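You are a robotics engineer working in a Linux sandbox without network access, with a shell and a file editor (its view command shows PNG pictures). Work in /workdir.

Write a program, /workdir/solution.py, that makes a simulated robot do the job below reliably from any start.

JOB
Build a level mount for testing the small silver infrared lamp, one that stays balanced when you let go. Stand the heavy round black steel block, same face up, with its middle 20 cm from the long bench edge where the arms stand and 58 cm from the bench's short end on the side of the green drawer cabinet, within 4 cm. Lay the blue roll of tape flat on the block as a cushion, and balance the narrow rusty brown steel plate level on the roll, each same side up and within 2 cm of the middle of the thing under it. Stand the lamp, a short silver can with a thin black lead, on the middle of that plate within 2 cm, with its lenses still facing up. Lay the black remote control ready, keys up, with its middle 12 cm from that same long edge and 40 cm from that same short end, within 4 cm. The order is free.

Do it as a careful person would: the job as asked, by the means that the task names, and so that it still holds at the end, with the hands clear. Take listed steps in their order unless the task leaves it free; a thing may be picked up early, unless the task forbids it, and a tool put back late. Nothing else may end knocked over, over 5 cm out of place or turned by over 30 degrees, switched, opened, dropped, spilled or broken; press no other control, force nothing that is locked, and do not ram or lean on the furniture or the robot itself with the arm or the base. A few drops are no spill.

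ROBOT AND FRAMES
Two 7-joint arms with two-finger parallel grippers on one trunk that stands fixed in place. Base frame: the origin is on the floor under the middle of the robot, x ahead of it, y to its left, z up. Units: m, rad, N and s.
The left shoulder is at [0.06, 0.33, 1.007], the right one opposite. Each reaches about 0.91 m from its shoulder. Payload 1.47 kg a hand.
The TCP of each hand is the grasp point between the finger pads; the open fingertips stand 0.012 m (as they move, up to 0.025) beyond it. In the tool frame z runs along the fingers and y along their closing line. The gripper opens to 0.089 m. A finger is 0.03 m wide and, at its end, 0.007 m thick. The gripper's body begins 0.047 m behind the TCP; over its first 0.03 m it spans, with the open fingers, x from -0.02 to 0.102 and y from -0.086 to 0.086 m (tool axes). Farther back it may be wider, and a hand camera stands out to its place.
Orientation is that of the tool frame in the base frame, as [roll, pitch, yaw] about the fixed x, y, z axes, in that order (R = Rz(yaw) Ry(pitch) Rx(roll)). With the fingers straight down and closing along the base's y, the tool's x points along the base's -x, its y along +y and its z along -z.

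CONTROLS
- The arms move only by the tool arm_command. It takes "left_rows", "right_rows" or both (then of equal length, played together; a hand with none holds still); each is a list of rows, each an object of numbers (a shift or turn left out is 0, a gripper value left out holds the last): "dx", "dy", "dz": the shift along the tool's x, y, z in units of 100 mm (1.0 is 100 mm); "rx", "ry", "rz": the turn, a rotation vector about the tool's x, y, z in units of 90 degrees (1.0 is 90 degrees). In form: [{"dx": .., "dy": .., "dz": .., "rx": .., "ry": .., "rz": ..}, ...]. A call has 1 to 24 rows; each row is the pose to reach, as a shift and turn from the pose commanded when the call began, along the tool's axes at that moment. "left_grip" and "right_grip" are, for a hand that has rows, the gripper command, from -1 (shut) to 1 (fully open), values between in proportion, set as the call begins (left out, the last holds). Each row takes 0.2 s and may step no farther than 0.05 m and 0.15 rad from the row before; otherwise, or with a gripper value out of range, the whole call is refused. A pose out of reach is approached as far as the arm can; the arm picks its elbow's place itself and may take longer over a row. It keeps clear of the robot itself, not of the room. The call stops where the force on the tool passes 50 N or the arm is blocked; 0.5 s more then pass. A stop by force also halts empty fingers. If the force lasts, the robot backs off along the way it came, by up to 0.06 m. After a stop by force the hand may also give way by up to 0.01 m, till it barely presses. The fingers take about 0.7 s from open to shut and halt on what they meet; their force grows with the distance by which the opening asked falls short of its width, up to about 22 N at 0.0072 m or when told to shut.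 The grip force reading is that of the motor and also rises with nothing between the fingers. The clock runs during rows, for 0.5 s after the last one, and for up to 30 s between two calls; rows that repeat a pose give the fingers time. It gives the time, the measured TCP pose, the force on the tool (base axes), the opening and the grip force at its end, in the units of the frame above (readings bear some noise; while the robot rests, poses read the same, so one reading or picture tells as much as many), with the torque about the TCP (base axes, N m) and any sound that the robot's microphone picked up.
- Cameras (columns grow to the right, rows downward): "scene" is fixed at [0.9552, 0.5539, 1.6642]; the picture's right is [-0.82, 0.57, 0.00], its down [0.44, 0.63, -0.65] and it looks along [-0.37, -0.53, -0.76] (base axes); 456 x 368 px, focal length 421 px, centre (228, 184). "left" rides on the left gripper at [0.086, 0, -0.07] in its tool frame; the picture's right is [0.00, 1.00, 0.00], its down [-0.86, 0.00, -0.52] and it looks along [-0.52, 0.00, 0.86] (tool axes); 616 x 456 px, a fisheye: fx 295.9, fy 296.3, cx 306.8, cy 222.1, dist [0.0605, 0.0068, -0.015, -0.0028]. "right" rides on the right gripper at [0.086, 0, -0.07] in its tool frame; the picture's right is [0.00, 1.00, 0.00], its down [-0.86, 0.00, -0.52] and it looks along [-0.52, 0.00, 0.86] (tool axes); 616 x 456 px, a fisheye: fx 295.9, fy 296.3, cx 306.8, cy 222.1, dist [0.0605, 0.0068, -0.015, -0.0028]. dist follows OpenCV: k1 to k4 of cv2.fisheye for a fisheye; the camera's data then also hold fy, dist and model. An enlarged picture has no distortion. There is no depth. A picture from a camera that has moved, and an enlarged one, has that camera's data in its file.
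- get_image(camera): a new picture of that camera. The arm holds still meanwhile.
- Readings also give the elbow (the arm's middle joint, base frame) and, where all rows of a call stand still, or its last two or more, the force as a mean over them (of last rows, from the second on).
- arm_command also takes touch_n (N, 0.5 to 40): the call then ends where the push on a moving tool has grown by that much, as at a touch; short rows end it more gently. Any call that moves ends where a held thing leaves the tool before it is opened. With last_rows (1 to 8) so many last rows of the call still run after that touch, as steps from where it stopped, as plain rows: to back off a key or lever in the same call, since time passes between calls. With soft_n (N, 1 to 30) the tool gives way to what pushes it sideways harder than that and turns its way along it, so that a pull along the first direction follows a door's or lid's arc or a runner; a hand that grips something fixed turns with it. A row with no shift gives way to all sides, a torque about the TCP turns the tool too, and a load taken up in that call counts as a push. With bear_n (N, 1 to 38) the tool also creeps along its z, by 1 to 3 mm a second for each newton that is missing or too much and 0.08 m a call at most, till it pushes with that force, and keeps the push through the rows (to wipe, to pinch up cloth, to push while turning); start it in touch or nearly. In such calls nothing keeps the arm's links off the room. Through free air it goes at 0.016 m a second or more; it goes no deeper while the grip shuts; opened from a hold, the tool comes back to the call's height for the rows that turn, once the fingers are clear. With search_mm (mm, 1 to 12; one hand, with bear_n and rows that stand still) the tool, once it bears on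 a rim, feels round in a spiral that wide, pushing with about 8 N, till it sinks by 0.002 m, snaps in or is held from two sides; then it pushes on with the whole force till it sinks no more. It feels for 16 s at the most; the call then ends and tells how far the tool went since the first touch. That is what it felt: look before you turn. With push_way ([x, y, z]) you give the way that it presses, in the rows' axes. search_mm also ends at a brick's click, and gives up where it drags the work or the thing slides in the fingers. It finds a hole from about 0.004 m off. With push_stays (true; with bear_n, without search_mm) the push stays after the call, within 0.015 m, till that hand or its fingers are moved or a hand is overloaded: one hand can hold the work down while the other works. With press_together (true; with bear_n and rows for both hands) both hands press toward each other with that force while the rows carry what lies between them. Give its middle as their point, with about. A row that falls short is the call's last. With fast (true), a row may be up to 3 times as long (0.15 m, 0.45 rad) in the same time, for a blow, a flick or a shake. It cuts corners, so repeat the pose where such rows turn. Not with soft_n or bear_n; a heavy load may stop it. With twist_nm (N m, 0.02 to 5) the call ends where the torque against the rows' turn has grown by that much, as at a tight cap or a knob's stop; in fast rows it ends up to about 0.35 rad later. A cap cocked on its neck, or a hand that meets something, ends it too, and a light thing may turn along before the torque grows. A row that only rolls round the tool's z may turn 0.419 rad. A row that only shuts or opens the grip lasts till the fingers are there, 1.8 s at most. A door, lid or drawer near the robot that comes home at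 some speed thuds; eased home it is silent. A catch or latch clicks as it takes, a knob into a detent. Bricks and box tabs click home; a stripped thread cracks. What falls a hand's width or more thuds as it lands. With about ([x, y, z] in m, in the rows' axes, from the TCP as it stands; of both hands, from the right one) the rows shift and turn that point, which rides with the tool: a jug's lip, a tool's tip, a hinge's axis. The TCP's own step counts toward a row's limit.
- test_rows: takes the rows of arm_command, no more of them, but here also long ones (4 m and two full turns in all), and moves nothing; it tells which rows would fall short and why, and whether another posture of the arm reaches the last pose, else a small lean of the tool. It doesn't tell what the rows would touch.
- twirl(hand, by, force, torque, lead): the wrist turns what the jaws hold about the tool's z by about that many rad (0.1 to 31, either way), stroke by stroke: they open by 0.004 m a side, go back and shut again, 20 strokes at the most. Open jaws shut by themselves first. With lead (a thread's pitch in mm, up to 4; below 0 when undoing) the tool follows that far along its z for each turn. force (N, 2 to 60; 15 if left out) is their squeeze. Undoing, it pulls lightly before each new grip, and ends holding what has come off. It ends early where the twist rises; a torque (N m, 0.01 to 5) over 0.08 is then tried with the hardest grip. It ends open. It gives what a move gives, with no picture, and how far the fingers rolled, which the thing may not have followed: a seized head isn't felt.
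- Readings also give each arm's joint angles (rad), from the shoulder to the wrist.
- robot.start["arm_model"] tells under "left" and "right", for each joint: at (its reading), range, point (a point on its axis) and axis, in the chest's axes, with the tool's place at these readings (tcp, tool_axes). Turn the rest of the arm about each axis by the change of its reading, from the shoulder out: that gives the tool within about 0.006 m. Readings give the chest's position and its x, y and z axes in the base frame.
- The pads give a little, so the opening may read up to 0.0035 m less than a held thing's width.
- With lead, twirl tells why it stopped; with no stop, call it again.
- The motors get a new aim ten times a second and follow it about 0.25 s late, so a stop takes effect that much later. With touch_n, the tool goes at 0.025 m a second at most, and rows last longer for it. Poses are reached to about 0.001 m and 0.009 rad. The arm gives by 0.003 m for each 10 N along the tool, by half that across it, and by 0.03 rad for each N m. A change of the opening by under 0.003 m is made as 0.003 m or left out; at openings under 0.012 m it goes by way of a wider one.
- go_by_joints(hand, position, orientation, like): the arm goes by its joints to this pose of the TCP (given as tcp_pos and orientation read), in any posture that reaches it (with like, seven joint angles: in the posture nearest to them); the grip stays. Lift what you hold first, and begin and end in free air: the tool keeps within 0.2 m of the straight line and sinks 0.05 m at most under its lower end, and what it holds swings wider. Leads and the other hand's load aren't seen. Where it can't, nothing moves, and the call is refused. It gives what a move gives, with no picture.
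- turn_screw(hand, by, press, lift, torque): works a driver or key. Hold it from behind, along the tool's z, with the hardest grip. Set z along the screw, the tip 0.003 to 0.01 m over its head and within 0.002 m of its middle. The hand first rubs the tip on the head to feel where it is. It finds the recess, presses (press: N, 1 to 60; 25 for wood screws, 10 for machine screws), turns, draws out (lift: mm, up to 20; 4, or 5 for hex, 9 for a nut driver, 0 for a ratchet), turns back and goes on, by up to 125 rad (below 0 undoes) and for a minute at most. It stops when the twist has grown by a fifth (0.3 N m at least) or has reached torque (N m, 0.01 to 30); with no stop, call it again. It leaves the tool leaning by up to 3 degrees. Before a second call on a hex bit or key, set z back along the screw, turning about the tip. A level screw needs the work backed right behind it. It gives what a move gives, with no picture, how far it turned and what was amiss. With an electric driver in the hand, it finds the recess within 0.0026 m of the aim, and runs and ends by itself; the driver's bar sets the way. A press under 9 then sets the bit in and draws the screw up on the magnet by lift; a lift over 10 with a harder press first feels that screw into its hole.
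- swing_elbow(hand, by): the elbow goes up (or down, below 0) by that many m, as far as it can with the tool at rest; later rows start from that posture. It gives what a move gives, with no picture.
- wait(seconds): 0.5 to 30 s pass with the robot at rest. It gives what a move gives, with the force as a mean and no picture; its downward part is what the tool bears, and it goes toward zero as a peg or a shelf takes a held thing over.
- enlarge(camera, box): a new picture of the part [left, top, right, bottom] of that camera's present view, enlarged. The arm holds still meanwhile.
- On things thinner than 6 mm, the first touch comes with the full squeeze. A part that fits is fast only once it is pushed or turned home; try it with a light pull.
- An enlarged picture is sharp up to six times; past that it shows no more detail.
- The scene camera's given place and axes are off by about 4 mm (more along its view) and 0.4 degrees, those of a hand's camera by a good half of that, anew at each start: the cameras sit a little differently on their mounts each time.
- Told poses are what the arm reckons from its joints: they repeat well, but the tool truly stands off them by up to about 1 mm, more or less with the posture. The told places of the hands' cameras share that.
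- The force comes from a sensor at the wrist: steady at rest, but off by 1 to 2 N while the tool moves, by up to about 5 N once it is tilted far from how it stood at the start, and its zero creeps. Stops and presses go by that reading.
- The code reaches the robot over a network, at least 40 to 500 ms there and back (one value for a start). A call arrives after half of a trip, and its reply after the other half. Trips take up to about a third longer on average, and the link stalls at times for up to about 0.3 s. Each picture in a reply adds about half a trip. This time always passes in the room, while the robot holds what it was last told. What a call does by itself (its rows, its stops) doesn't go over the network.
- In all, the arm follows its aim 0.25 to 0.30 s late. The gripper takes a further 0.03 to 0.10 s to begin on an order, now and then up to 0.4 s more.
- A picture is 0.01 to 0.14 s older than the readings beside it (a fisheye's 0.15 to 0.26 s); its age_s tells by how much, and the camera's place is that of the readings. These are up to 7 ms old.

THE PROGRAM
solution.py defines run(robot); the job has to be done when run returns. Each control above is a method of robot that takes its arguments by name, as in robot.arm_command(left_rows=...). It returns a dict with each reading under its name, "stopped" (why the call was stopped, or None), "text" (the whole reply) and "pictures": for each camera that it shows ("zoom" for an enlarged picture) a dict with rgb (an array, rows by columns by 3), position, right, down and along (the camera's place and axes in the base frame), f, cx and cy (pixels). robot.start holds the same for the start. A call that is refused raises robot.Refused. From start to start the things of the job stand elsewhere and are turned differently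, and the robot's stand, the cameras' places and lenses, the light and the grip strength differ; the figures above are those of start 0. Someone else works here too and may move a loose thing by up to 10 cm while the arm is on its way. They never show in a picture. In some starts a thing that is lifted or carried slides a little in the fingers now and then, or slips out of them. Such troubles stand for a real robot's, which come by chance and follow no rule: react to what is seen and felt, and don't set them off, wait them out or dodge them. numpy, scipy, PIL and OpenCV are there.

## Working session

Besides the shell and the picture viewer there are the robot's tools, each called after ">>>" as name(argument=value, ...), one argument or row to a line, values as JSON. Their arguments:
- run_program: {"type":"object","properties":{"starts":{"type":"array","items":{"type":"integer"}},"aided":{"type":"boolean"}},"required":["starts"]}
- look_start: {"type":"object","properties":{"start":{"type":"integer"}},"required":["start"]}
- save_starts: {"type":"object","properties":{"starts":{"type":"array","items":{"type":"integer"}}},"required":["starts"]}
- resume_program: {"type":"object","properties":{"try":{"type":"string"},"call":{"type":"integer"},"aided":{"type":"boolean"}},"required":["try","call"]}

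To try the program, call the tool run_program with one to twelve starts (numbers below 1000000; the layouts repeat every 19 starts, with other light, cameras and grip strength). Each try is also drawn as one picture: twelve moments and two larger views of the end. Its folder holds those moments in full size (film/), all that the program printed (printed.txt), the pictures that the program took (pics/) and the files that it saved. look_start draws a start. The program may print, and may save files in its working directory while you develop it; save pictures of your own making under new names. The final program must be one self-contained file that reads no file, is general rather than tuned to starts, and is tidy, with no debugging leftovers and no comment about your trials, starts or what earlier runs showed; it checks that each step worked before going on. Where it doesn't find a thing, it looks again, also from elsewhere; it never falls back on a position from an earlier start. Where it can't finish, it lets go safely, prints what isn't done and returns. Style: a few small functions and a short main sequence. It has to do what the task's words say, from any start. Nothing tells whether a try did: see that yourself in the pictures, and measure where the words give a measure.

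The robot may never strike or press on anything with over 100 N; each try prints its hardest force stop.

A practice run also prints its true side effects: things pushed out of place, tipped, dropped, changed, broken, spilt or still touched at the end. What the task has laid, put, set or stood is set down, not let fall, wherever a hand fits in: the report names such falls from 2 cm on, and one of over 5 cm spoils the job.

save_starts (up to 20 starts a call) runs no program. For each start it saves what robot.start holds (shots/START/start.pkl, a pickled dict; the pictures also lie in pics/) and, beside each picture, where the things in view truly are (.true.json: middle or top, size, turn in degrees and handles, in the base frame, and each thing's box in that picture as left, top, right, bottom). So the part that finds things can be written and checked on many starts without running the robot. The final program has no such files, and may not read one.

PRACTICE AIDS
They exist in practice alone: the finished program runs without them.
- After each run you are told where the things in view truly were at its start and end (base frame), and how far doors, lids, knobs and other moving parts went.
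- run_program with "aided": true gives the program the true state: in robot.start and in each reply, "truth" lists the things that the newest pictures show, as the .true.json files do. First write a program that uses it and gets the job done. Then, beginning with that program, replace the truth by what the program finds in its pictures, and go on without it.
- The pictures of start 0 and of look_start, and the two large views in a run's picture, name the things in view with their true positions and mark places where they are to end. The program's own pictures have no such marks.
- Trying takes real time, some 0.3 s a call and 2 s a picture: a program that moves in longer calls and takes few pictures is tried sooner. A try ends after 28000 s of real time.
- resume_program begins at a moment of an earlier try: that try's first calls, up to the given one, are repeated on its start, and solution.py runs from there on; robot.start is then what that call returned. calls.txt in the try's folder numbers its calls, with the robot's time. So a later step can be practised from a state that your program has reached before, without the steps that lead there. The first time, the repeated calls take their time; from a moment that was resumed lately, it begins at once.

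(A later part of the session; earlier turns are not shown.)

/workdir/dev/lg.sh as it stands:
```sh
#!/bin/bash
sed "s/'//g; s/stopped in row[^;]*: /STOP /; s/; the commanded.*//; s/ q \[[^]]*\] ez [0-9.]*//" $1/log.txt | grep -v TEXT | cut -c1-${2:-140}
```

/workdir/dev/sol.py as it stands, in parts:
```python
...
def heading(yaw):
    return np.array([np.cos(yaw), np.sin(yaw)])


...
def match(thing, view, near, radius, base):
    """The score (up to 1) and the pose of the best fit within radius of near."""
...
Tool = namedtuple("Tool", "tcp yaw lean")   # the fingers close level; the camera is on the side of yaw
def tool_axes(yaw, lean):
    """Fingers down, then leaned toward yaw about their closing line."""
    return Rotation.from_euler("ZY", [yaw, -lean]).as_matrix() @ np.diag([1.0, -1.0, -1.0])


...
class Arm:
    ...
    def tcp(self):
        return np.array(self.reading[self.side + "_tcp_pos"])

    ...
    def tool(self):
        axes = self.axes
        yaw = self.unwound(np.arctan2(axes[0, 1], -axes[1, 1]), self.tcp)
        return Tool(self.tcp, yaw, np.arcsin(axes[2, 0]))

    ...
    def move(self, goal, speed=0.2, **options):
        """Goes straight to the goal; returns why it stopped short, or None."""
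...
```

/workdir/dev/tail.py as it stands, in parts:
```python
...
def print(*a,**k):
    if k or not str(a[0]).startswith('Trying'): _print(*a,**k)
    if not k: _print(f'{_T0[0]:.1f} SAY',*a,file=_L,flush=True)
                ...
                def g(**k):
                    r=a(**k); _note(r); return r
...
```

```bash
cd /workdir && cat > dev/slips.py <<'E'
import sys,re,numpy as np,glob
n=0
for d in sorted(glob.glob('runs/0*')):
    try: L=open(d+'/log.txt').read().replace("'","").split('\n')
    except: continue
    if 'CHAOS' in '\n'.join(L): continue
    for i,l in enumerate(L):
        if ' PLAN ' in l: name=l.split('PLAN ')[1].split(' yaw')[0]; end=np.array(eval(re.search(r"end (\[[^]]*\]) cpu",l)[1]))
        m=re.match(r"(\S+) +[lr] (\d+) (\{.*?\})? ?(\[.*?\]) F",l)
        if not m: continue
        p=np.array(eval(m[4])); t=float(m[1])
        if 'grip: -1.0' in l: g=p; tg=t; k=0; n+=1
        else:
            k=k+1 if 'k' in dir() else 0
        if 'held thing left' in l: print(d[5:],name.rsplit(' ',1)[0].split()[-1],'call',k,'dt %.1f'%(t-tg),'moved %.3f'%np.linalg.norm(p[:2]-g[:2]),'up %.3f'%(p[2]-g[2]),'to end %.3f'%np.linalg.norm(p[:2]-end))
print(n,'grips')
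E
python3 dev/slips.py; dev/lg.sh runs/019_start23 130 | sed -n '/^6[5-9]\./,/^10[0-9]\./p' | grep -v match | head -24
```

```text
007_start18 plate call 1 dt 1.2 moved 0.002 up 0.029 to end 0.156
007_start18 control call 1 dt 1.7 moved 0.001 up 0.047 to end 0.404
007_start3 plate call 1 dt 1.5 moved 0.001 up 0.052 to end 0.190
007_start3 plate call 1 dt 1.1 moved 0.001 up 0.036 to end 0.197
007_start3 plate call 2 dt 3.0 moved 0.036 up 0.067 to end 0.167
007_start7 tape call 2 dt 3.7 moved 0.108 up 0.048 to end 0.156
007_start7 plate call 3 dt 6.2 moved 0.146 up 0.068 to end 0.037
016_start21 block call 1 dt 1.9 moved 0.001 up 0.045 to end 0.107
016_start31 plate call 2 dt 2.9 moved 0.040 up 0.043 to end 0.001
016_start31 plate call 3 dt 4.0 moved 0.041 up 0.030 to end 0.000
018_start21 plate call 1 dt 1.4 moved 0.001 up 0.046 to end 0.191
018_start29 tape call 2 dt 4.2 moved 0.088 up 0.048 to end 0.104
018_start31 plate call 2 dt 3.9 moved 0.134 up 0.068 to end 0.099
019_start19 block call 1 dt 1.6 moved 0.002 up 0.043 to end 0.167
019_start19 block call 2 dt 2.8 moved 0.022 up 0.043 to end 0.147
019_start19 plate call 3 dt 6.8 moved 0.200 up 0.061 to end 0.058
019_start26 tape call 1 dt 1.7 moved 0.000 up 0.049 to end 0.287
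019_start26 tape call 1 dt 1.7 moved 0.001 up 0.049 to end 0.287
019_start26 tape call 2 dt 3.7 moved 0.132 up 0.049 to end 0.157
019_start26 control call 3 dt 8.6 moved 0.397 up 0.070 to end 0.039
019_start26 control call 4 dt 9.1 moved 0.397 up 0.070 to end 0.038
019_start31 tape call 3 dt 8.8 moved 0.322 up 0.017 to end 0.004
019_start31 tape call 2 dt 4.7 moved 0.182 up 0.050 to end 0.099
205 grips
66.3    r 5  [0.6133, -0.1438, 0.9379] F [0.1, -1.2, 0.0] w 0.0856  
67.7    r 4  [0.6136, -0.1429, 1.0103] F [-0.3, -0.9, -0.3] w 0.0856  
70.8    r 12  [0.3237, -0.4745, 1.1786] F [0.0, -0.3, 0.2] w 0.0856  
71.6    r 1  [0.3242, -0.4737, 1.1765] F [-0.2, -0.3, 0.3] w 0.0856  
74.8    r 13  [0.6827, -0.184, 1.0274] F [-0.2, -0.2, -0.1] w 0.0856  
75.6    r 1  [0.685, -0.1852, 1.0255] F [-0.1, -0.5, -0.1] w 0.0856  
79.0    r 13  [0.3229, -0.4736, 1.1773] F [0.1, -0.5, 0.2] w 0.0856  
79.8    r 1  [0.3232, -0.4727, 1.177] F [0.0, -0.1, 0.3] w 0.0856  
83.4    r 14  [0.5911, -0.0407, 1.0546] F [0.1, -0.3, 0.6] w 0.0856  
83.4 PLAN steel block right yaw/lean/end [20.0, 10.0, 20.0] off 0.0 lift 0.905 end [0.627, -0.022] cpu 0.4
85.5    r 3 {right_grip: 0.8426966292134832} [0.5912, -0.0412, 1.0542] F [0.4, -0.4, 0.4] w 0.0816  
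88.9    r 14  [0.3225, -0.4737, 1.1785] F [-0.4, 0.0, 0.3] w 0.0816  
89.8    r 1  [0.3238, -0.474, 1.1763] F [0.0, -0.4, -0.1] w 0.0816  
92.9    r 14  [0.5971, -0.2607, 1.0592] F [0.1, 0.0, 0.5] w 0.0816  
93.7    r 5  [0.5986, -0.2578, 1.0568] F [-0.4, -0.5, 0.3] w 0.0816  
93.7 SAY Trying again: the right arm didnt arrive (out of reach)
95.1    r 3 {right_grip: 1.0} [0.5986, -0.2579, 1.0569] F [0.1, -0.1, 0.3] w 0.0888  
97.8    r 10  [0.322, -0.4731, 1.1774] F [0.1, -0.4, 0.1] w 0.0888  
110.1    r 13  [0.6846, -0.1786, 1.0281] F [-0.2, -0.6, 0.0] w 0.0888  
112.6    r 5  [0.5936, -0.04, 1.0548] F [0.0, -0.5, 0.3] w 0.0888  
112.6 PLAN steel block right yaw/lean/end [10.0, 10.0, 20.0] off 0.0 lift 0.905 end [0.627, -0.022] cpu 0.3
114.9    r 3 {right_grip: 0.8426966292134832} [0.5936, -0.04, 1.0549] F [-0.1, -0.8, 0.0] w 0.0816  
117.3    r 5  [0.7202, -0.1699, 1.0099] F [0.0, -0.2, 0.1] w 0.0816  
118.3    r 2  [0.7204, -0.1707, 0.9475] F [-0.3, -0.4, 0.5] w 0.0816  
```

```bash
cd /workdir && grep " 6[6-9]\.[0-9] s" runs/019_start23/calls.txt; cp dev/sol.py solution.py && cat >> solution.py <<'E'

def run(robot):
    a=Arm.__new__(Arm); a.robot,a.side,a.reading,a.shut=robot,'right',robot.start,False
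    a.shoulder=np.array([0.06,-0.33,1.007]); a.rest=Tool(a.shoulder+np.append(0.3*heading(-.5),0.17),-.5,0.2)
    def q(): print(np.round(a.tcp,3),np.round(a.reading['right_joint angles'],1))
    def gj(tool,like):
        ang=Rotation.from_matrix(tool_axes(tool.yaw,tool.lean)).as_euler('xyz')
        try:
            a.reading=robot.go_by_joints(hand='right',position=tool.tcp.tolist(),orientation=ang.tolist(),like=like); print('ok',a.reading['stopped']); q(); return True
        except robot.Refused as e: print('refused',str(e)[:300])
    like=[-.5,-0.7,0,2.1,0,1.6,0]
    q(); a.move(a.rest); q()
    if gj(a.rest,like): return
    for lean in (0.6,1.0,1.4,1.7):
        t=Tool(a.shoulder+np.append(0.45*heading(0.),0.2),0.,lean); a.move(t); q()
        if gj(a.rest,like): return
E
```

```text
32 66.3 s arm_command
33 67.7 s arm_command
```

>>> resume_program(
  try="019_start23",
  call=33,
)

```text
start 23: the program ran to its end; ended at 78 s after 4 calls; force stops 0; side effects: none; picture: runs/020_start23/film.png
truly, at the start (base frame, m): round steel block middle [0.721, -0.172, 0.88], turned 161.0 degrees; test area top [0.56, -0.13, 0.86], turned -90.0 degrees; insulating tape middle [0.888, -0.07, 0.872], turned -154.0 degrees; rusty steel plate middle [0.525, -0.254, 0.863], turned -90.0 degrees; infrared lamp middle [0.668, 0.227, 0.895], turned -90.0 degrees; remote control middle [0.62, 0.088, 0.866], turned -177.0 degrees; extension jack middle [0.486, 0.093, 0.866], turned 173.0 degrees; camera stand middle [0.498, 0.194, 0.893], turned to -0.0 degrees (shut 0.0, open 70.0); pink power jack middle [0.436, 0.201, 0.866], turned -169.0 degrees; extension plug middle [0.531, 0.065, 0.865], turned -14.0 degrees; camera B2 video jack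 middle [0.437, 0.215, 0.867], turned 180.0 degrees; black power lead middle [0.464, 0.206, 0.869]; black video lead middle [0.464, 0.212, 0.868]; wing nut middle [0.525, 0.189, 0.873], turned to -0.0 degrees (shut 0.0, open 90.0); black extension lead middle [0.547, 0.138, 0.863]; bullet camera middle [0.539, 0.235, 0.892], turned -104.0 degrees
truly, at the end (base frame, m): round steel block middle [0.721, -0.172, 0.88], turned 161.0 degrees; test area top [0.56, -0.13, 0.86], turned -90.0 degrees; insulating tape middle [0.619, -0.143, 0.869], turned -145.0 degrees; rusty steel plate middle [0.525, -0.254, 0.863], turned -90.0 degrees; infrared lamp middle [0.668, 0.227, 0.895], turned -90.0 degrees; remote control middle [0.62, 0.088, 0.866], turned -177.0 degrees; small hook middle [0.459, 0.576, 0.886], turned -90.0 degrees; thin black lead middle [0.478, 0.579, 0.889]; marker pen middle [0.478, -0.46, 0.869], turned -87.0 degrees; white terminal plug middle [0.516, 0.494, 0.889], turned 123.0 degrees; thin black lead middle [0.481, 0.588, 0.889]; big hank's outer power plug middle [0.52, 0.477, 0.887], turned 91.0 degrees; big hank's power jack middle [0.501, 0.557, 0.887], turned -36.0 degrees; thin white lead middle [0.505, 0.544, 0.883]; camera B1 video jack middle [0.49, 0.416, 0.867], turned 67.0 degrees; red power jack middle [0.497, 0.428, 0.867], turned 142.0 degrees
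truly, parts that move: camera stand turns from 0 (shut) to 70 (open) degrees: -0 at the start, -0 to -0 on the way, -0 at the end; wing nut turns from 0 (shut) to 90 (open) degrees: -0 at the start, -0 to -0 on the way, -0 at the end; recorder switch turns from -12 (shut) to 12 (open) degrees: -12 at the start, -12 to -12 on the way, -12 at the end; erase button slides from 0 (shut) to 2 (open) mm: -0 at the start, -0 to -0 on the way, -0 at the end; snapshot button slides from 0 (shut) to 2 (open) mm: -0 at the start, -0 to -0 on the way, -0 at the end; wing nut turns from 0 (shut) to 90 (open) degrees: -0 at the start, -0 to -0 on the way, -0 at the end; wing nut turns from 0 (shut) to 90 (open) degrees: 0 at the start, 0 to 0 on the way, 0 at the end; lamp bracket turns from 0 (shut) to 80 (open) degrees: 0 at the start, 0 to 0 on the way, 0 at the end
[ 0.614 -0.143  1.01 ] [ 1.6  0.5 -1.6  2.2 -1.4 -0.4  1.7]
[ 0.324 -0.475  1.179] [ 1.2  0.5 -2.2  1.6 -2.7 -1.6  2.6]
refused it found no way there; nothing moved
[ 0.511 -0.329  1.206] [ 1.2  0.5 -1.9  1.4 -2.3 -1.4  2.6]
ok None
[ 0.324 -0.474  1.177] [-0.5 -0.7 -0.   2.1 -0.   1.6  0. ]
```

```bash
cd /workdir && cat build.sh && wc -l src/*.py && cat src/e_arm.py
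```

```text
#!/bin/bash
cd /workdir; cat src/[a-z]_*.py > solution.py; cp solution.py dev/sol.py
[ "$1" = dev ] && cat dev/tail.py >> solution.py
[ -n "$2" ] && { echo "CHAOS=$2"; cat dev/chaos.py; } >> solution.py
python3 -c "import ast;ast.parse(open('/workdir/solution.py').read())"; wc -l solution.py
   53 src/a_head.py
   39 src/b_things.py
   81 src/c_vision.py
   70 src/d_bench.py
  188 src/e_arm.py
  106 src/f_plan.py
  354 src/g_job.py
  891 total
# ---------------------------------------------------------------- the arms

Tool = namedtuple("Tool", "tcp yaw lean")   # the fingers close level; the camera is on the side of yaw


def tool_axes(yaw, lean):
    """Fingers down, then leaned toward yaw about their closing line."""
    return Rotation.from_euler("ZY", [yaw, -lean]).as_matrix() @ np.diag([1.0, -1.0, -1.0])


def raised(tool, by):
    return tool._replace(tcp=tool.tcp + by * UP)


def fingertip(opening):
    """How far the fingertips stand beyond the TCP; their links swing forward as they shut."""
    return np.sqrt(0.055 ** 2 - (opening / 2 - 0.009) ** 2) - 0.030


def hand_parts(opening):
    """Boxes of points in the tool frame: fingers, knuckles, body, the box behind it and the camera."""
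    half, tip = opening / 2, fingertip(opening)
    boxes = [((-0.015, 0.015), (side * half, side * (half + 0.012)), (tip - 0.045, tip)) for side in (-1, 1)]
    boxes += [((-0.012, 0.012), (side * half, side * (half + 0.041)), (-0.07, tip - 0.045)) for side in (-1, 1)]
    boxes += [((-0.03, 0.03), (-0.06, 0.06), (-0.15, -0.047)), ((-0.06, -0.03), (-0.03, 0.03), (-0.11, -0.078)),
              ((0.07, 0.105), (-0.02, 0.02), (-0.095, -0.06))]
    return [np.array(list(product(*(np.linspace(*span, 4) for span in box)))) for box in boxes]


def gripping(thing, xy, base, yaw, lean, offset=0.0):
    """The tool's pose with its pads on the thing's sides, offset from the middle along yaw."""
    tip = fingertip(thing.width)
    tcp = xy + (offset - (tip - 0.012) * np.sin(lean)) * heading(yaw)
    return Tool(np.append(tcp, base + thing.tips + tip * np.cos(lean) + 0.015 * np.sin(lean)), yaw, lean)


class Arm:
    def __init__(self, robot, side):
        self.robot, self.side, self.reading, self.shut = robot, side, robot.start, False
        self.shoulder = np.array([0.06, 0.33 if side == "left" else -0.33, 1.007])
        outward = 0.5 * np.sign(self.shoulder[1])
        self.rest = Tool(self.shoulder + np.append(0.3 * heading(outward), 0.17), outward, 0.2)
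        self.camera_offset = camera_offset(robot.start["pictures"][side], self.tcp, self.axes)

    @property
    def tcp(self):
        return np.array(self.reading[self.side + "_tcp_pos"])

    @property
    def axes(self):
        return Rotation.from_euler("xyz", self.reading[self.side + "_orientation"]).as_matrix()

    @property
    def opening(self):
        return self.reading[self.side + "_grip_width"]

    @property
    def parked(self):
        return np.linalg.norm(self.tcp - self.rest.tcp) < 0.02

    @property
    def tool(self):
        axes = self.axes
        yaw = self.unwound(np.arctan2(axes[0, 1], -axes[1, 1]), self.tcp)
        return Tool(self.tcp, yaw, np.arcsin(axes[2, 0]))

    def bearing(self, xy):
        return np.arctan2(xy[1] - self.shoulder[1], xy[0] - self.shoulder[0])

    def unwound(self, yaw, xy):
        return self.bearing(xy) + wrap(yaw - self.bearing(xy))

    def stretch(self, tool):
        """From the shoulder to the wrist joint, which is 0.247 m behind the TCP and 0.076 m off its axis."""
        fingers = np.append(np.sin(tool.lean) * heading(tool.yaw), -np.cos(tool.lean))
        to_wrist = tool.tcp - 0.247 * fingers - self.shoulder
        return np.hypot(to_wrist @ fingers, np.linalg.norm(np.cross(to_wrist, fingers)) - 0.076)

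    def forearm(self, tool):
        """Places on the bench that lie under the wrist and the forearm."""
        wrist = tool.tcp[:2] - 0.247 * np.sin(tool.lean) * heading(tool.yaw)
        return wrist - np.outer((0, 0.08, 0.16), heading(self.bearing(wrist)))

    def reaches(self, *tools):
        return all(0.17 < self.stretch(tool) < 0.637 and abs(tool.yaw - self.bearing(tool.tcp)) < 2.1 for tool in tools)

    def command(self, rows, **options):
        try:
            self.reading = self.robot.arm_command(**{self.side + "_rows": rows}, **options)
        except self.robot.Refused as refusal:
            raise Trouble(f"a move was refused ({refusal})") from refusal
        return self.reading["stopped"]

    def move(self, goal, speed=0.2, **options):
        """Goes straight to the goal; returns why it stopped short, or None."""
        while True:
            start, axes = self.tool, self.axes
            turn = np.hypot(goal.yaw - start.yaw, goal.lean - start.lean)
            count = int(max(np.linalg.norm(goal.tcp - start.tcp) / (0.2 * speed), turn / min(0.12, speed))) + 1
            rows = []
            for share in np.arange(1, min(count, 24) + 1) / count:
                tcp, yaw, lean = (a + share * (b - a) for a, b in zip(start, goal))
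                rotation = Rotation.from_matrix(axes.T @ tool_axes(yaw, lean)).as_rotvec()
                step = np.append((tcp - start.tcp) @ axes / 0.1, rotation / (np.pi / 2))
                rows.append(dict(zip(("dx", "dy", "dz", "rx", "ry", "rz"), step.tolist())))
            stopped = self.command(rows, **options)
            if stopped or count <= 24:
                return stopped
            if np.linalg.norm(self.tcp - start.tcp) + abs(self.tool.yaw - start.yaw) < 0.005:
                return "the arm gets no farther"

    def go(self, goal, speed=0.2):
        """A move through free air that has to arrive."""
        stopped = self.move(goal, speed)
        if not stopped and np.linalg.norm(self.tcp - goal.tcp) > 0.003:
            stopped = self.move(goal, speed)
        if stopped or np.linalg.norm(self.tcp - goal.tcp) > 0.02:
            raise Trouble(f"the {self.side} arm didn't arrive ({stopped or 'out of reach'})")

    def within_reach(self, tool):
        """The pose, drawn toward the shoulder as far as it must be."""
        while self.stretch(tool) > 0.63:
            tool = tool._replace(tcp=tool.tcp - np.append(0.004 * heading(self.bearing(tool.tcp)), 0))
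        return tool

    def rise(self, z):
        """Straight up to that height, as far as the arm reaches."""
        if self.tcp[2] < z - 0.005:
            tool = self.tool
            self.move(self.within_reach(raised(tool, z - tool.tcp[2])), 0.12)

    def travel(self, goal):
        """Up, across and down, over whatever stands on the bench."""
        self.rise(TRAVEL_Z)
        if self.reading[self.side + "_joint angles"][5] < 0:      # the wrist has flipped over, which costs reach
            self.move(self.rest)
            self.unfold()
        if goal.tcp[2] < TRAVEL_Z - 0.005:
            self.go(self.within_reach(raised(goal, TRAVEL_Z - goal.tcp[2])))
        self.go(goal)

    def set_opening(self, opening):
        self.command([{}] * 3, **{self.side + "_grip": float(np.clip(2 * opening / OPEN - 1, -1, 1))})
        self.shut = opening == 0

    def spans(self, thing):
        return -0.005 < self.opening - thing.width < 0.004

    def holds(self, thing):
        return self.shut and self.spans(thing)

    def let_go(self):
        """Lowers whatever the fingers still hold till it is borne, and opens them."""
        if self.shut and self.opening > 0.005:
            self.move(raised(self.tool, BENCH_Z - self.tcp[2]), 0.02, touch_n=3)
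            self.set_opening(self.opening + 0.02)

    def park(self):
        self.let_go()
        if not self.parked:
            self.travel(self.rest)

    def unfold(self):
        """Takes up the posture with the elbow up and the hand camera facing outward."""
        angles = Rotation.from_matrix(tool_axes(self.rest.yaw, self.rest.lean)).as_euler("xyz")
        try:
            self.reading = self.robot.go_by_joints(
                hand=self.side, position=self.rest.tcp.tolist(), orientation=angles.tolist(),
                like=[float(self.rest.yaw), -0.7, 0.0, 2.1, 0.0, 1.6, 0.0])
        except self.robot.Refused:
            self.go(self.rest)

    def view(self):
        picture = dict(self.robot.get_image(camera=self.side)["pictures"][self.side])
        picture["position"] = picture["position"] + self.camera_offset * self.axes[:, 1]
        return View(picture, [self.tcp + part @ self.axes.T for part in hand_parts(self.opening)[:4]])

    def look_down(self, xy, z):
        """A view from straight above that place, with the camera at height z."""
        yaw = self.bearing(xy)
        lean = np.interp(distance(xy, self.shoulder), (0.35, 0.55, 0.78, 0.88), (0.25, 0.5, 0.55, 0.8))
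        if self.opening < OPEN - 0.005:
            self.rise(TRAVEL_Z)
            self.set_opening(OPEN)
        self.travel(self.within_reach(Tool(np.append(xy, z) - tool_axes(yaw, lean) @ CAMERA, yaw, lean)))
        return self.view()
```

```bash
cd /workdir && cat src/g_job.py
```

```text
# ---------------------------------------------------------------- keeping track of the things

STACK = [BLOCK, TAPE, PLATE, LAMP]
UNDER = {upper.name: lower for lower, upper in zip(STACK, STACK[1:])}
SPOTS = {BLOCK.name: BLOCK_SPOT, REMOTE.name: REMOTE_SPOT}
ORDER = [BLOCK, TAPE, PLATE, REMOTE, LAMP]


def level(thing):
    """The height of the thing's foot once it is in place."""
    under = UNDER.get(thing.name)
    return level(under) + under.height if under else BENCH_Z


def find(thing, views, near, radius, bases, strictness=1.0):
    """The thing's pose, in the best of these views and at the likeliest of these heights, or None."""
    fits = [match(thing, view, near, radius, base) for view in views for base in bases]
    score, pose = max(fits, key=lambda fit: fit[0])
    return pose if score > strictness * thing.sure else None


class Workplace:
    """The two arms, the bench and what has been seen on it."""

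    def __init__(self, robot):
        self.robot = robot
        self.arms = [Arm(robot, "left"), Arm(robot, "right")]
        self.bench = self.devices = None
        self.poses = {}      # where each thing was last seen
        self.views = {}      # the view from above of each thing seen since anything was last touched

    def use(self, arm):
        for other in self.arms:
            if other is not arm:
                other.park()
        return arm

    def look_down(self, xy, height):
        arm = min(self.arms, key=lambda arm: distance(xy, arm.shoulder) + 0.08 * arm.parked)
        return self.use(arm).look_down(xy, BENCH_Z + height)

    def find_bench(self):
        """Follows the long edge to the short end on the robot's right, where the drawer cabinet stands."""
        views = [View(picture) for picture in self.robot.start["pictures"].values()]
        for attempt in range(5):
            rough = fit_long_edge(views)
            place = rough.spot(0.1 + 0.03 * attempt, 0.14) if rough else np.array([0.5, 0.3 * (-1) ** attempt])
            views.append(self.look_down(place, 0.42))
            rough = fit_long_edge(views)
            self.bench = rough and fit_short_end(views[-1], rough)
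            if self.bench:
                return views[-1]
        raise GaveUp("the bench's corner wasn't found")

    def survey(self):
        """Finds the bench, looks over its middle, refines its long edge and notes the things seen."""
        for arm in self.arms:
            arm.unfold()
        end_view = self.find_bench()
        views = [self.look_down(self.bench.spot(0.2, along), 0.38) for along in (0.45, 0.75)]
        rough = fit_long_edge(views + [end_view])
        self.bench = rough and fit_short_end(end_view, rough) or self.bench
        self.devices = find_devices([end_view, views[0]], self.bench)
        for thing in ORDER:
            self.note(thing, find(thing, views, self.bench.spot(0.25, 0.6), 0.36, [BENCH_Z], 0.8))

    def note(self, thing, pose):
        if pose:
            self.poses[thing.name] = pose

    def look_at(self, thing, xy):
        """Looks for the thing around that place, and again from over it if it isn't right below."""
        for _ in range(3):
            near_stack = distance(xy, self.bench.spot(*BLOCK_SPOT)) < 0.12
            view = self.look_down(xy, near_stack * (level(thing) - BENCH_Z) + thing.height + 0.235)
            half_hidden = thing is BLOCK and find(thing, [view], xy, 0.008, [BENCH_Z], 0.7)
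            pose = half_hidden or find(thing, [view], xy, 0.16, {BENCH_Z, level(thing)})
            if not pose:
                return False
            if distance(pose.xy, xy) < 0.04:
                self.poses[thing.name], self.views[thing.name] = pose, view
                return True
            xy = pose.xy
        return False

    def locate(self, thing):
        """Finds the thing where it was last seen, else by searching the bench."""
        last = self.poses.get(thing.name)
        if thing.name in self.views or (last and self.look_at(thing, last.xy)):
            return self.poses[thing.name]
        self.note(thing, last and last._replace(base=BENCH_Z))
        places = [self.bench.spot(*spot) for spot in product((0.15, 0.33), (0.42, 0.62, 0.82))]
        for place in sorted(places, key=lambda place: distance(place, last.xy) if last else 0):
            pose = find(thing, [self.look_down(place, 0.36)], place, 0.3, {BENCH_Z, level(thing)}, 0.8)
            if pose and self.look_at(thing, pose.xy):
                return self.poses[thing.name]
        raise Trouble(f"the {thing.name} wasn't found")

    def apart(self, thing, other):
        """The distance between the middles of two things as they were last seen."""
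        if thing.name not in self.poses or other.name not in self.poses:
            return np.inf
        return distance(self.poses[thing.name].xy, self.poses[other.name].xy)

    def in_place(self, thing, within=0.016):
        """Whether the thing was last seen that close to the middle of its support, or on its spot."""
        pose, under = self.poses.get(thing.name), UNDER.get(thing.name)
        if not pose or pose.base != level(thing):
            return False
        if under:
            return self.apart(thing, under) < within and self.in_place(under)
        return distance(pose.xy, self.bench.spot(*SPOTS[thing.name])) < 0.028

    def others(self, thing):
        return [(other, self.poses[other.name]) for other in ORDER if other is not thing and other.name in self.poses]

    def clutter(self, view, middle, thing):
        return Clutter(view, middle, self.devices, self.others(thing), (thing, self.poses[thing.name]))


# ---------------------------------------------------------------- moving a thing

def confirm(thing, arm, pose):
    """The thing's middle as the hand at it sees it."""
    seen = find(thing, [arm.view()], pose.xy, 0.04, [pose.base], 0.7)
    if not seen or distance(seen.xy, pose.xy) > 0.013:
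        raise Trouble(f"the {thing.name} is no longer where it was")
    return seen.xy


def take(thing, grip, pose):
    """Feels down around the thing and grips it."""
    arm = grip.arm
    arm.rise(TRAVEL_Z)
    arm.set_opening(wide_open(thing))
    tool = gripping(thing, pose.xy, pose.base, grip.yaw, grip.lean, grip.offset)
    arm.travel(arm.within_reach(raised(tool, max(thing.height - thing.tips + 0.025, 0.055))))
    pose = pose._replace(xy=(pose.xy + confirm(thing, arm, pose)) / 2)
    tool = gripping(thing, pose.xy, pose.base, grip.yaw, grip.lean, grip.offset)
    arm.move(raised(tool, thing.height - thing.tips + 0.015), 0.025, touch_n=6)
    arm.move(tool, 0.02, touch_n=6)
    if arm.tcp[2] - tool.tcp[2] > 0.002:
        arm.move(tool, 0.008, touch_n=6)
    confirm(thing, arm, pose)
    if arm.tcp[2] - tool.tcp[2] > min(0.4 * thing.height, 0.01):
        raise BadGrip(f"a finger met something beside the {thing.name}")
    for opening in (thing.width - 0.007, 0):      # a thing that tips between the fingers isn't forced over
        arm.set_opening(opening)
        if not arm.spans(thing):
            arm.set_opening(wide_open(thing))
            raise BadGrip(f"the fingers didn't close on the sides of the {thing.name}")
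    return tool


def carry(thing, arm, goal, speed=0.1):
    stopped = arm.move(goal, speed)
    if not arm.holds(thing):
        raise Slip(f"the {thing.name} slipped out of the fingers")
    if stopped:
        raise Trouble(f"carrying the {thing.name} was stopped ({stopped})")


def set_down(thing, grip, end):
    """Carries the thing over end, lowers it till it is borne, lets go and draws the hand away upward."""
    arm = grip.arm
    tool = gripping(thing, end.xy, end.base, grip.end_yaw, grip.lean, grip.offset)
    carry(thing, arm, raised(tool, arm.tcp[2] - tool.tcp[2]), 0.08)
    if not arm.move(raised(tool, min(0.012, arm.tcp[2] - tool.tcp[2])), 0.02, touch_n=4):
        arm.move(raised(tool, -0.012), 0.007, touch_n=3)
    for _ in range(4):
        height = arm.tcp[2]
        if height - tool.tcp[2] < 0.003 or not arm.holds(thing):
            break
        arm.move(raised(tool, -0.004), 0.007, touch_n=4)
        if height - arm.tcp[2] < 0.001:
            break
    if arm.holds(thing) and arm.tcp[2] - tool.tcp[2] < -0.01:
        raise Trouble(f"nothing bears the {thing.name}")
    arm.set_opening(wide_open(thing))
    arm.move(arm.within_reach(raised(arm.tool, thing.height - thing.tips + 0.035)), 0.06)


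def find_support(thing, grip, end):
    """Carries the thing up beside its support, and returns the support's pose as the hand's camera sees it."""
    arm, under = grip.arm, UNDER[thing.name]
    side = np.sign(heading(grip.end_yaw + np.pi / 2) @ (arm.tcp[:2] - end.xy))
    for turn in (1.95 * side, np.pi, -1.95 * side):
        tool = gripping(thing, end.xy + 0.1 * heading(grip.end_yaw + turn), end.base, grip.end_yaw, grip.lean)
        carry(thing, arm, arm.within_reach(raised(tool, arm.tcp[2] - tool.tcp[2])))
        seen = find(under, [arm.view()], end.xy, 0.03, [level(under)])
        if seen:
            return seen
    raise Trouble(f"the {under.name} is no longer where it was")


def carry_height(work, thing, end):
    """The height of the thing's foot on its way: just over the known things along it, and loose leads."""
    pose = work.poses[thing.name]
    path = np.linspace(pose.xy, end.xy, 30)
    tops = [seen.base + other.height for other, seen in work.others(thing)
            if np.linalg.norm(path - seen.xy, axis=1).min() < (thing.length + other.length) / 2 + 0.02]
    return max(BENCH_Z + 0.03, pose.base, end.base, *tops) + 0.015


def transfer(work, thing, end, end_view, bad_grips, lift=None):
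    """Takes the thing to end with its foot at the height lift. After trouble on the way it is put back."""
    pose = work.locate(thing)
    lift = lift or carry_height(work, thing, end)
    grip = plan_grip(work.arms, thing, pose, end, lift, work.clutter(work.views[thing.name], pose.xy, thing),
                     work.clutter(end_view, end.xy, thing), bad_grips)
    if end.base > BENCH_Z and abs(grip.offset) > 0.02:      # held by its end it may droop
        return set_aside(work, thing, bad_grips)
    arm = work.use(grip.arm)
    work.views.clear()
    try:
        lifted = raised(take(thing, grip, pose), lift - pose.base)
        carry(thing, arm, lifted, 0.06)
        if end.base > pose.base:
            support = find_support(thing, grip, end)
            work.note(UNDER[thing.name], support)
            end = end._replace(xy=support.xy)
        set_down(thing, grip, end)
        work.note(thing, end)
    except Trouble as trouble:
        if isinstance(trouble, BadGrip):
            bad_grips.append(grip)
        elif isinstance(trouble, Slip):
            work.note(thing, Pose(arm.tcp[:2], 0.0, BENCH_Z))
        elif arm.holds(thing):
            arm.rise(lifted.tcp[2])
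            set_down(thing, grip._replace(end_yaw=grip.yaw), pose)
        raise


def set_aside(work, thing, bad_grips):
    """Moves the thing to a free part of the bench, away from the block's spot."""
    pose, middle = work.locate(thing), work.bench.spot(0.2, 0.5)
    view = work.look_down(middle, 0.36)
    clutter = work.clutter(view, middle, thing)
    across, along = work.bench.measure(clutter.xy)
    allowed = (across > 0.06) & (across < 0.25) & (along > 0.3) & (clutter.from_device > 0.1)
    allowed &= (clutter.away_from(work.bench.spot(*BLOCK_SPOT)) > 0.12) & (clutter.away_from(pose.xy) > 0.04)
    end, room = clutter.free_spot(pose.xy, thing.length / 2 + 0.03, allowed)
    if room < thing.width / 2 + 0.005:
        raise Trouble(f"there is no room to set the {thing.name} aside")
    transfer(work, thing, end, view, bad_grips)


# ---------------------------------------------------------------- the job

def clear_spot(work, thing):
    """A free place for the thing close to its spot, and the view of it. Things of the job are moved off it."""
    spot = work.bench.spot(*SPOTS[thing.name])
    for _ in ORDER:
        view = work.look_down(spot, 0.3)
        for other in ORDER[1:]:
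            work.note(other, other is not thing and find(other, [view], spot, 0.12, [BENCH_Z]))
        clutter = work.clutter(view, spot, thing)
        end, room = clutter.free_spot(spot, thing.length / 2 + 0.012, clutter.away_from(spot) < 0.02)
        in_way = [other for other, seen in work.others(thing) if other is not BLOCK and seen.base == BENCH_Z
                  and clutter.covered(other, seen, thing.length / 2 + 0.004)[clutter.away_from(end.xy) < 0.001].any()]
        if not in_way:
            return end, view
        set_aside(work, in_way[0], [])
    raise Trouble(f"the spot for the {thing.name} isn't free")


def free_leaning(work):
    """Slides the block out from under whatever has fallen against it, which then comes to lie flat."""
    if work.look_at(TAPE, work.poses[BLOCK.name].xy) and work.in_place(TAPE, 0.025):
        set_aside(work, TAPE, [])
    pose = work.locate(BLOCK)
    view = work.views[BLOCK.name]
    for thing in (TAPE, PLATE):
        work.note(thing, find(thing, [view], pose.xy, 0.09, [BENCH_Z + 0.02], 0.4))
    clutter = work.clutter(view, pose.xy, BLOCK)
    end, _ = clutter.free_spot(pose.xy, 0.08, abs(clutter.away_from(pose.xy) - 0.07) < 0.005)
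    transfer(work, BLOCK, end, view, [], lift=BENCH_Z + 0.003)


def bring(work, thing, bad_grips):
    """One go at bringing the thing to its place, once what bears it is in place."""
    under = UNDER.get(thing.name)
    if not under:
        transfer(work, thing, *clear_spot(work, thing), bad_grips)
    elif work.poses[thing.name].base == BENCH_Z:
        put(work, under)
        transfer(work, thing, Pose(work.poses[under.name].xy, 0.0, level(thing)), work.views[under.name], bad_grips)
    elif work.in_place(thing, 0.03):
        transfer(work, thing, Pose(work.poses[under.name].xy, 0.0, level(thing)), work.views[thing.name], bad_grips)
    else:
        set_aside(work, thing, bad_grips)


def put(work, thing):
    """Goes on till the thing is seen in its place."""
    bad_grips, setbacks = [], 0
    for attempt in range(12):
        try:
            if setbacks in (2, 5) and (thing is TAPE or thing is PLATE) and work.apart(thing, BLOCK) < 0.09:
                setbacks += 1
                free_leaning(work)
            work.locate(thing)
            if work.in_place(thing, 0.009 if attempt < 4 else 0.016):
                return
            bring(work, thing, bad_grips)
        except Trouble as trouble:
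            setbacks += not isinstance(trouble, Slip)
            recover(work, trouble)
    raise GaveUp(f"the {thing.name} couldn't be brought to its place")


def take_off_lead(work, thing):
    """Sets a light thing aside if it lies on a lead, which would toss it when something else is lifted off."""
    bad_grips = []
    for _ in range(4):
        try:
            pose = work.locate(thing)
            clutter = work.clutter(work.views[thing.name], pose.xy, thing)
            if clutter.leads[clutter.covered(thing, pose, 0.012)].any():
                set_aside(work, thing, bad_grips)
            return
        except Trouble as trouble:
            recover(work, trouble)


def recover(work, trouble):
    print("Trying again:", trouble)
    work.views.clear()
    for arm in work.arms:
        arm.let_go()


def done(step, *arguments):
    """Runs a step and tells whether it came to its end."""
    try:
        step(*arguments)
    except (Trouble, GaveUp) as reason:
        print("Giving up a step:", reason)
        return False
    return True


def run(robot):
    work = Workplace(robot)
    if done(work.survey):
        done(take_off_lead, work, TAPE)
        for thing in ORDER + [REMOTE]:      # the remote is looked at once more at the end
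            if thing.name not in UNDER or work.in_place(UNDER[thing.name]):
                done(put, work, thing)
    for arm in work.arms:
        done(arm.park)
    missing = [thing.name for thing in ORDER if not work.in_place(thing)]
    print("Not in place: " + ", ".join(missing) if missing else "Everything is in place.")
```

```bash
cd /workdir && cat src/f_plan.py
```

```text
# ---------------------------------------------------------------- planning a grip

Grip = namedtuple("Grip", "arm yaw lean offset end_yaw")
CELL = 0.002      # the spacing of the maps of the bench


def find_devices(views, bench):
    """The places that are covered by big, dark grey things between the short end and the block's spot."""
    xy = bench.spot(np.arange(0.01, 0.49, CELL)[:, None, None], np.arange(0.02, BLOCK_SPOT[1], CELL)[:, None])
    covered = np.zeros(xy.shape[:2], bool)
    for view in views:
        light, blue, _, seen = view.at(xy, BENCH_Z)
        grey = (seen & (light < -0.85) & ((blue > 0) | (light < -1.3))).astype(np.uint8)
        blobs = cv2.connectedComponentsWithStats(cv2.morphologyEx(grey, cv2.MORPH_OPEN, np.ones((5, 5))))[2][1:]
        for left, top, columns, rows, cells in blobs:
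            covered[top:top + rows, left:left + columns] |= cells * CELL ** 2 > 0.01
    return KDTree(xy[covered])


class Clutter:
    """Rough heights over the bench around a place: what is dark in a view, the devices and the known things."""

    def __init__(self, view, middle, devices, others, own):
        self.xy = grid(middle, 0.26, CELL)
        light, _, _, seen = view.at(self.xy, BENCH_Z + 0.01)
        light[~seen] = 0
        thin = cv2.morphologyEx(light, cv2.MORPH_BLACKHAT, np.ones((5, 5))) > 0.6
        dark = (thin | (light < -1.3)).astype(np.uint8)
        dark[self.covered(*own, 0.005)] = 0
        solid = cv2.morphologyEx(dark, cv2.MORPH_OPEN, np.ones((5, 5)))
        self.from_device = devices.query(self.xy, distance_upper_bound=0.12)[0]
        self.height = np.maximum(0.02 * dark + 0.019 * solid, 0.05 * (self.from_device < 0.006))
        for thing, pose in others:
            top = pose.base + thing.height - BENCH_Z
            self.height = np.maximum(self.height, top * self.covered(thing, pose, 0.002))
        self.room = cv2.distanceTransform((self.height == 0).astype(np.uint8), cv2.DIST_L2, 5) * CELL
        self.seen, self.leads, self.devices = seen, thin & (dark > solid), devices

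    def covered(self, thing, pose, margin):
        offsets = self.xy - pose.xy
        if thing.length == thing.width:
            return self.away_from(pose.xy) < thing.width / 2 + margin
        return ((abs(offsets @ heading(pose.yaw)) < thing.length / 2 + margin)
                & (abs(offsets @ heading(pose.yaw + np.pi / 2)) < thing.width / 2 + margin))

    def overlap(self, tool, points):
        """How deep the points of the hand would be in the clutter, summed."""
        points = tool.tcp + points @ tool_axes(tool.yaw, tool.lean).T
        cells = np.clip(np.rint((points[:, :2] - self.xy[0, 0]) / CELL).astype(int), 0, len(self.xy) - 1)
        return (BENCH_Z + self.height[cells[:, 0], cells[:, 1]] - points[:, 2]).clip(0, 0.02).sum()

    def overhang(self, places):
        """How far these places reach over the devices, which may be tall, summed."""
        return (0.02 - self.devices.query(places, distance_upper_bound=0.02)[0]).clip(0).sum()

    def free_spot(self, near, room, allowed):
        """An allowed place close to near that has that much room, or the most there is; and the room it has."""
        cost = self.away_from(near) + 10 * (room - self.room).clip(0) + 10 * ~(allowed & self.seen)
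        cell = np.unravel_index(cost.argmin(), cost.shape)
        return Pose(self.xy[cell], 0.0, BENCH_Z), self.room[cell]

    def away_from(self, xy):
        return np.linalg.norm(self.xy - xy, axis=2)


def wide_open(thing):
    return min(OPEN, thing.width + (0.018 if thing is REMOTE else 0.024))


def hand_points(thing):
    """Points of the open hand, with some play."""
    hand = np.vstack(hand_parts(wide_open(thing)))
    points = [hand + (0, 0.004, 0), hand - (0, 0.004, 0)]
    if thing is TAPE:      # a lead that the shutting fingertips brush would toss the light roll
        sweep = np.arange(thing.width / 2, wide_open(thing) / 2 + 0.014, 0.004)
        points += list(product(np.arange(-0.022, 0.023, 0.002), np.append(sweep, -sweep), [fingertip(thing.width)]))
    return np.vstack(points)


def plan_grip(arms, thing, pose, end, lift, clutter, end_clutter, failed):
    """The best hand and pose to take the thing and to set it down at end, carried with its foot at lift."""
    points = hand_points(thing)
    around = np.radians(np.arange(0, 360, 10))
    yaws = pose.yaw + np.arange(0, 2 * np.pi, thing.period) if thing.period else around
    offsets = np.linspace(-0.048, 0.048, 9) if thing.length > thing.width else [0.0]
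    turn_cost = 1.0 if thing is LAMP else 0.1
    options = []
    for arm, lean, offset in product(arms, np.radians(np.arange(0, 61, 5)), offsets):
        def costs(place, yaws, clutter):
            for yaw in arm.unwound(yaws, place.xy):
                tool = gripping(thing, place.xy, place.base, yaw, lean, offset)
                if arm.reaches(tool, raised(tool, max(lift - place.base, 0.05))):
                    yield yaw, (0.25 * (yaw - arm.bearing(place.xy)) ** 2 + 15 * max(arm.stretch(tool) - 0.58, 0)
                                + 8 * clutter.overlap(tool, points) + 150 * clutter.overhang(arm.forearm(tool)))

        starts = list(costs(pose, yaws, clutter))
        ends = list(costs(end, np.append(yaws, around), end_clutter)) if starts else []
        for (yaw, cost), (end_yaw, end_cost) in product(starts, ends):
            tried = sum(abs(wrap(yaw - old.yaw, np.pi)) < 0.4 and abs(offset - old.offset) < 0.005 for old in failed)
            cost += end_cost + 1.5 * lean + 800 * offset ** 2 + turn_cost * abs(end_yaw - yaw) + 2 * tried
            options.append((cost, Grip(arm, yaw, lean, offset, end_yaw)))
    if not options:
        raise Trouble(f"no hand reaches both the {thing.name} and its place")
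    return min(options, key=lambda option: option[0])[1]
```

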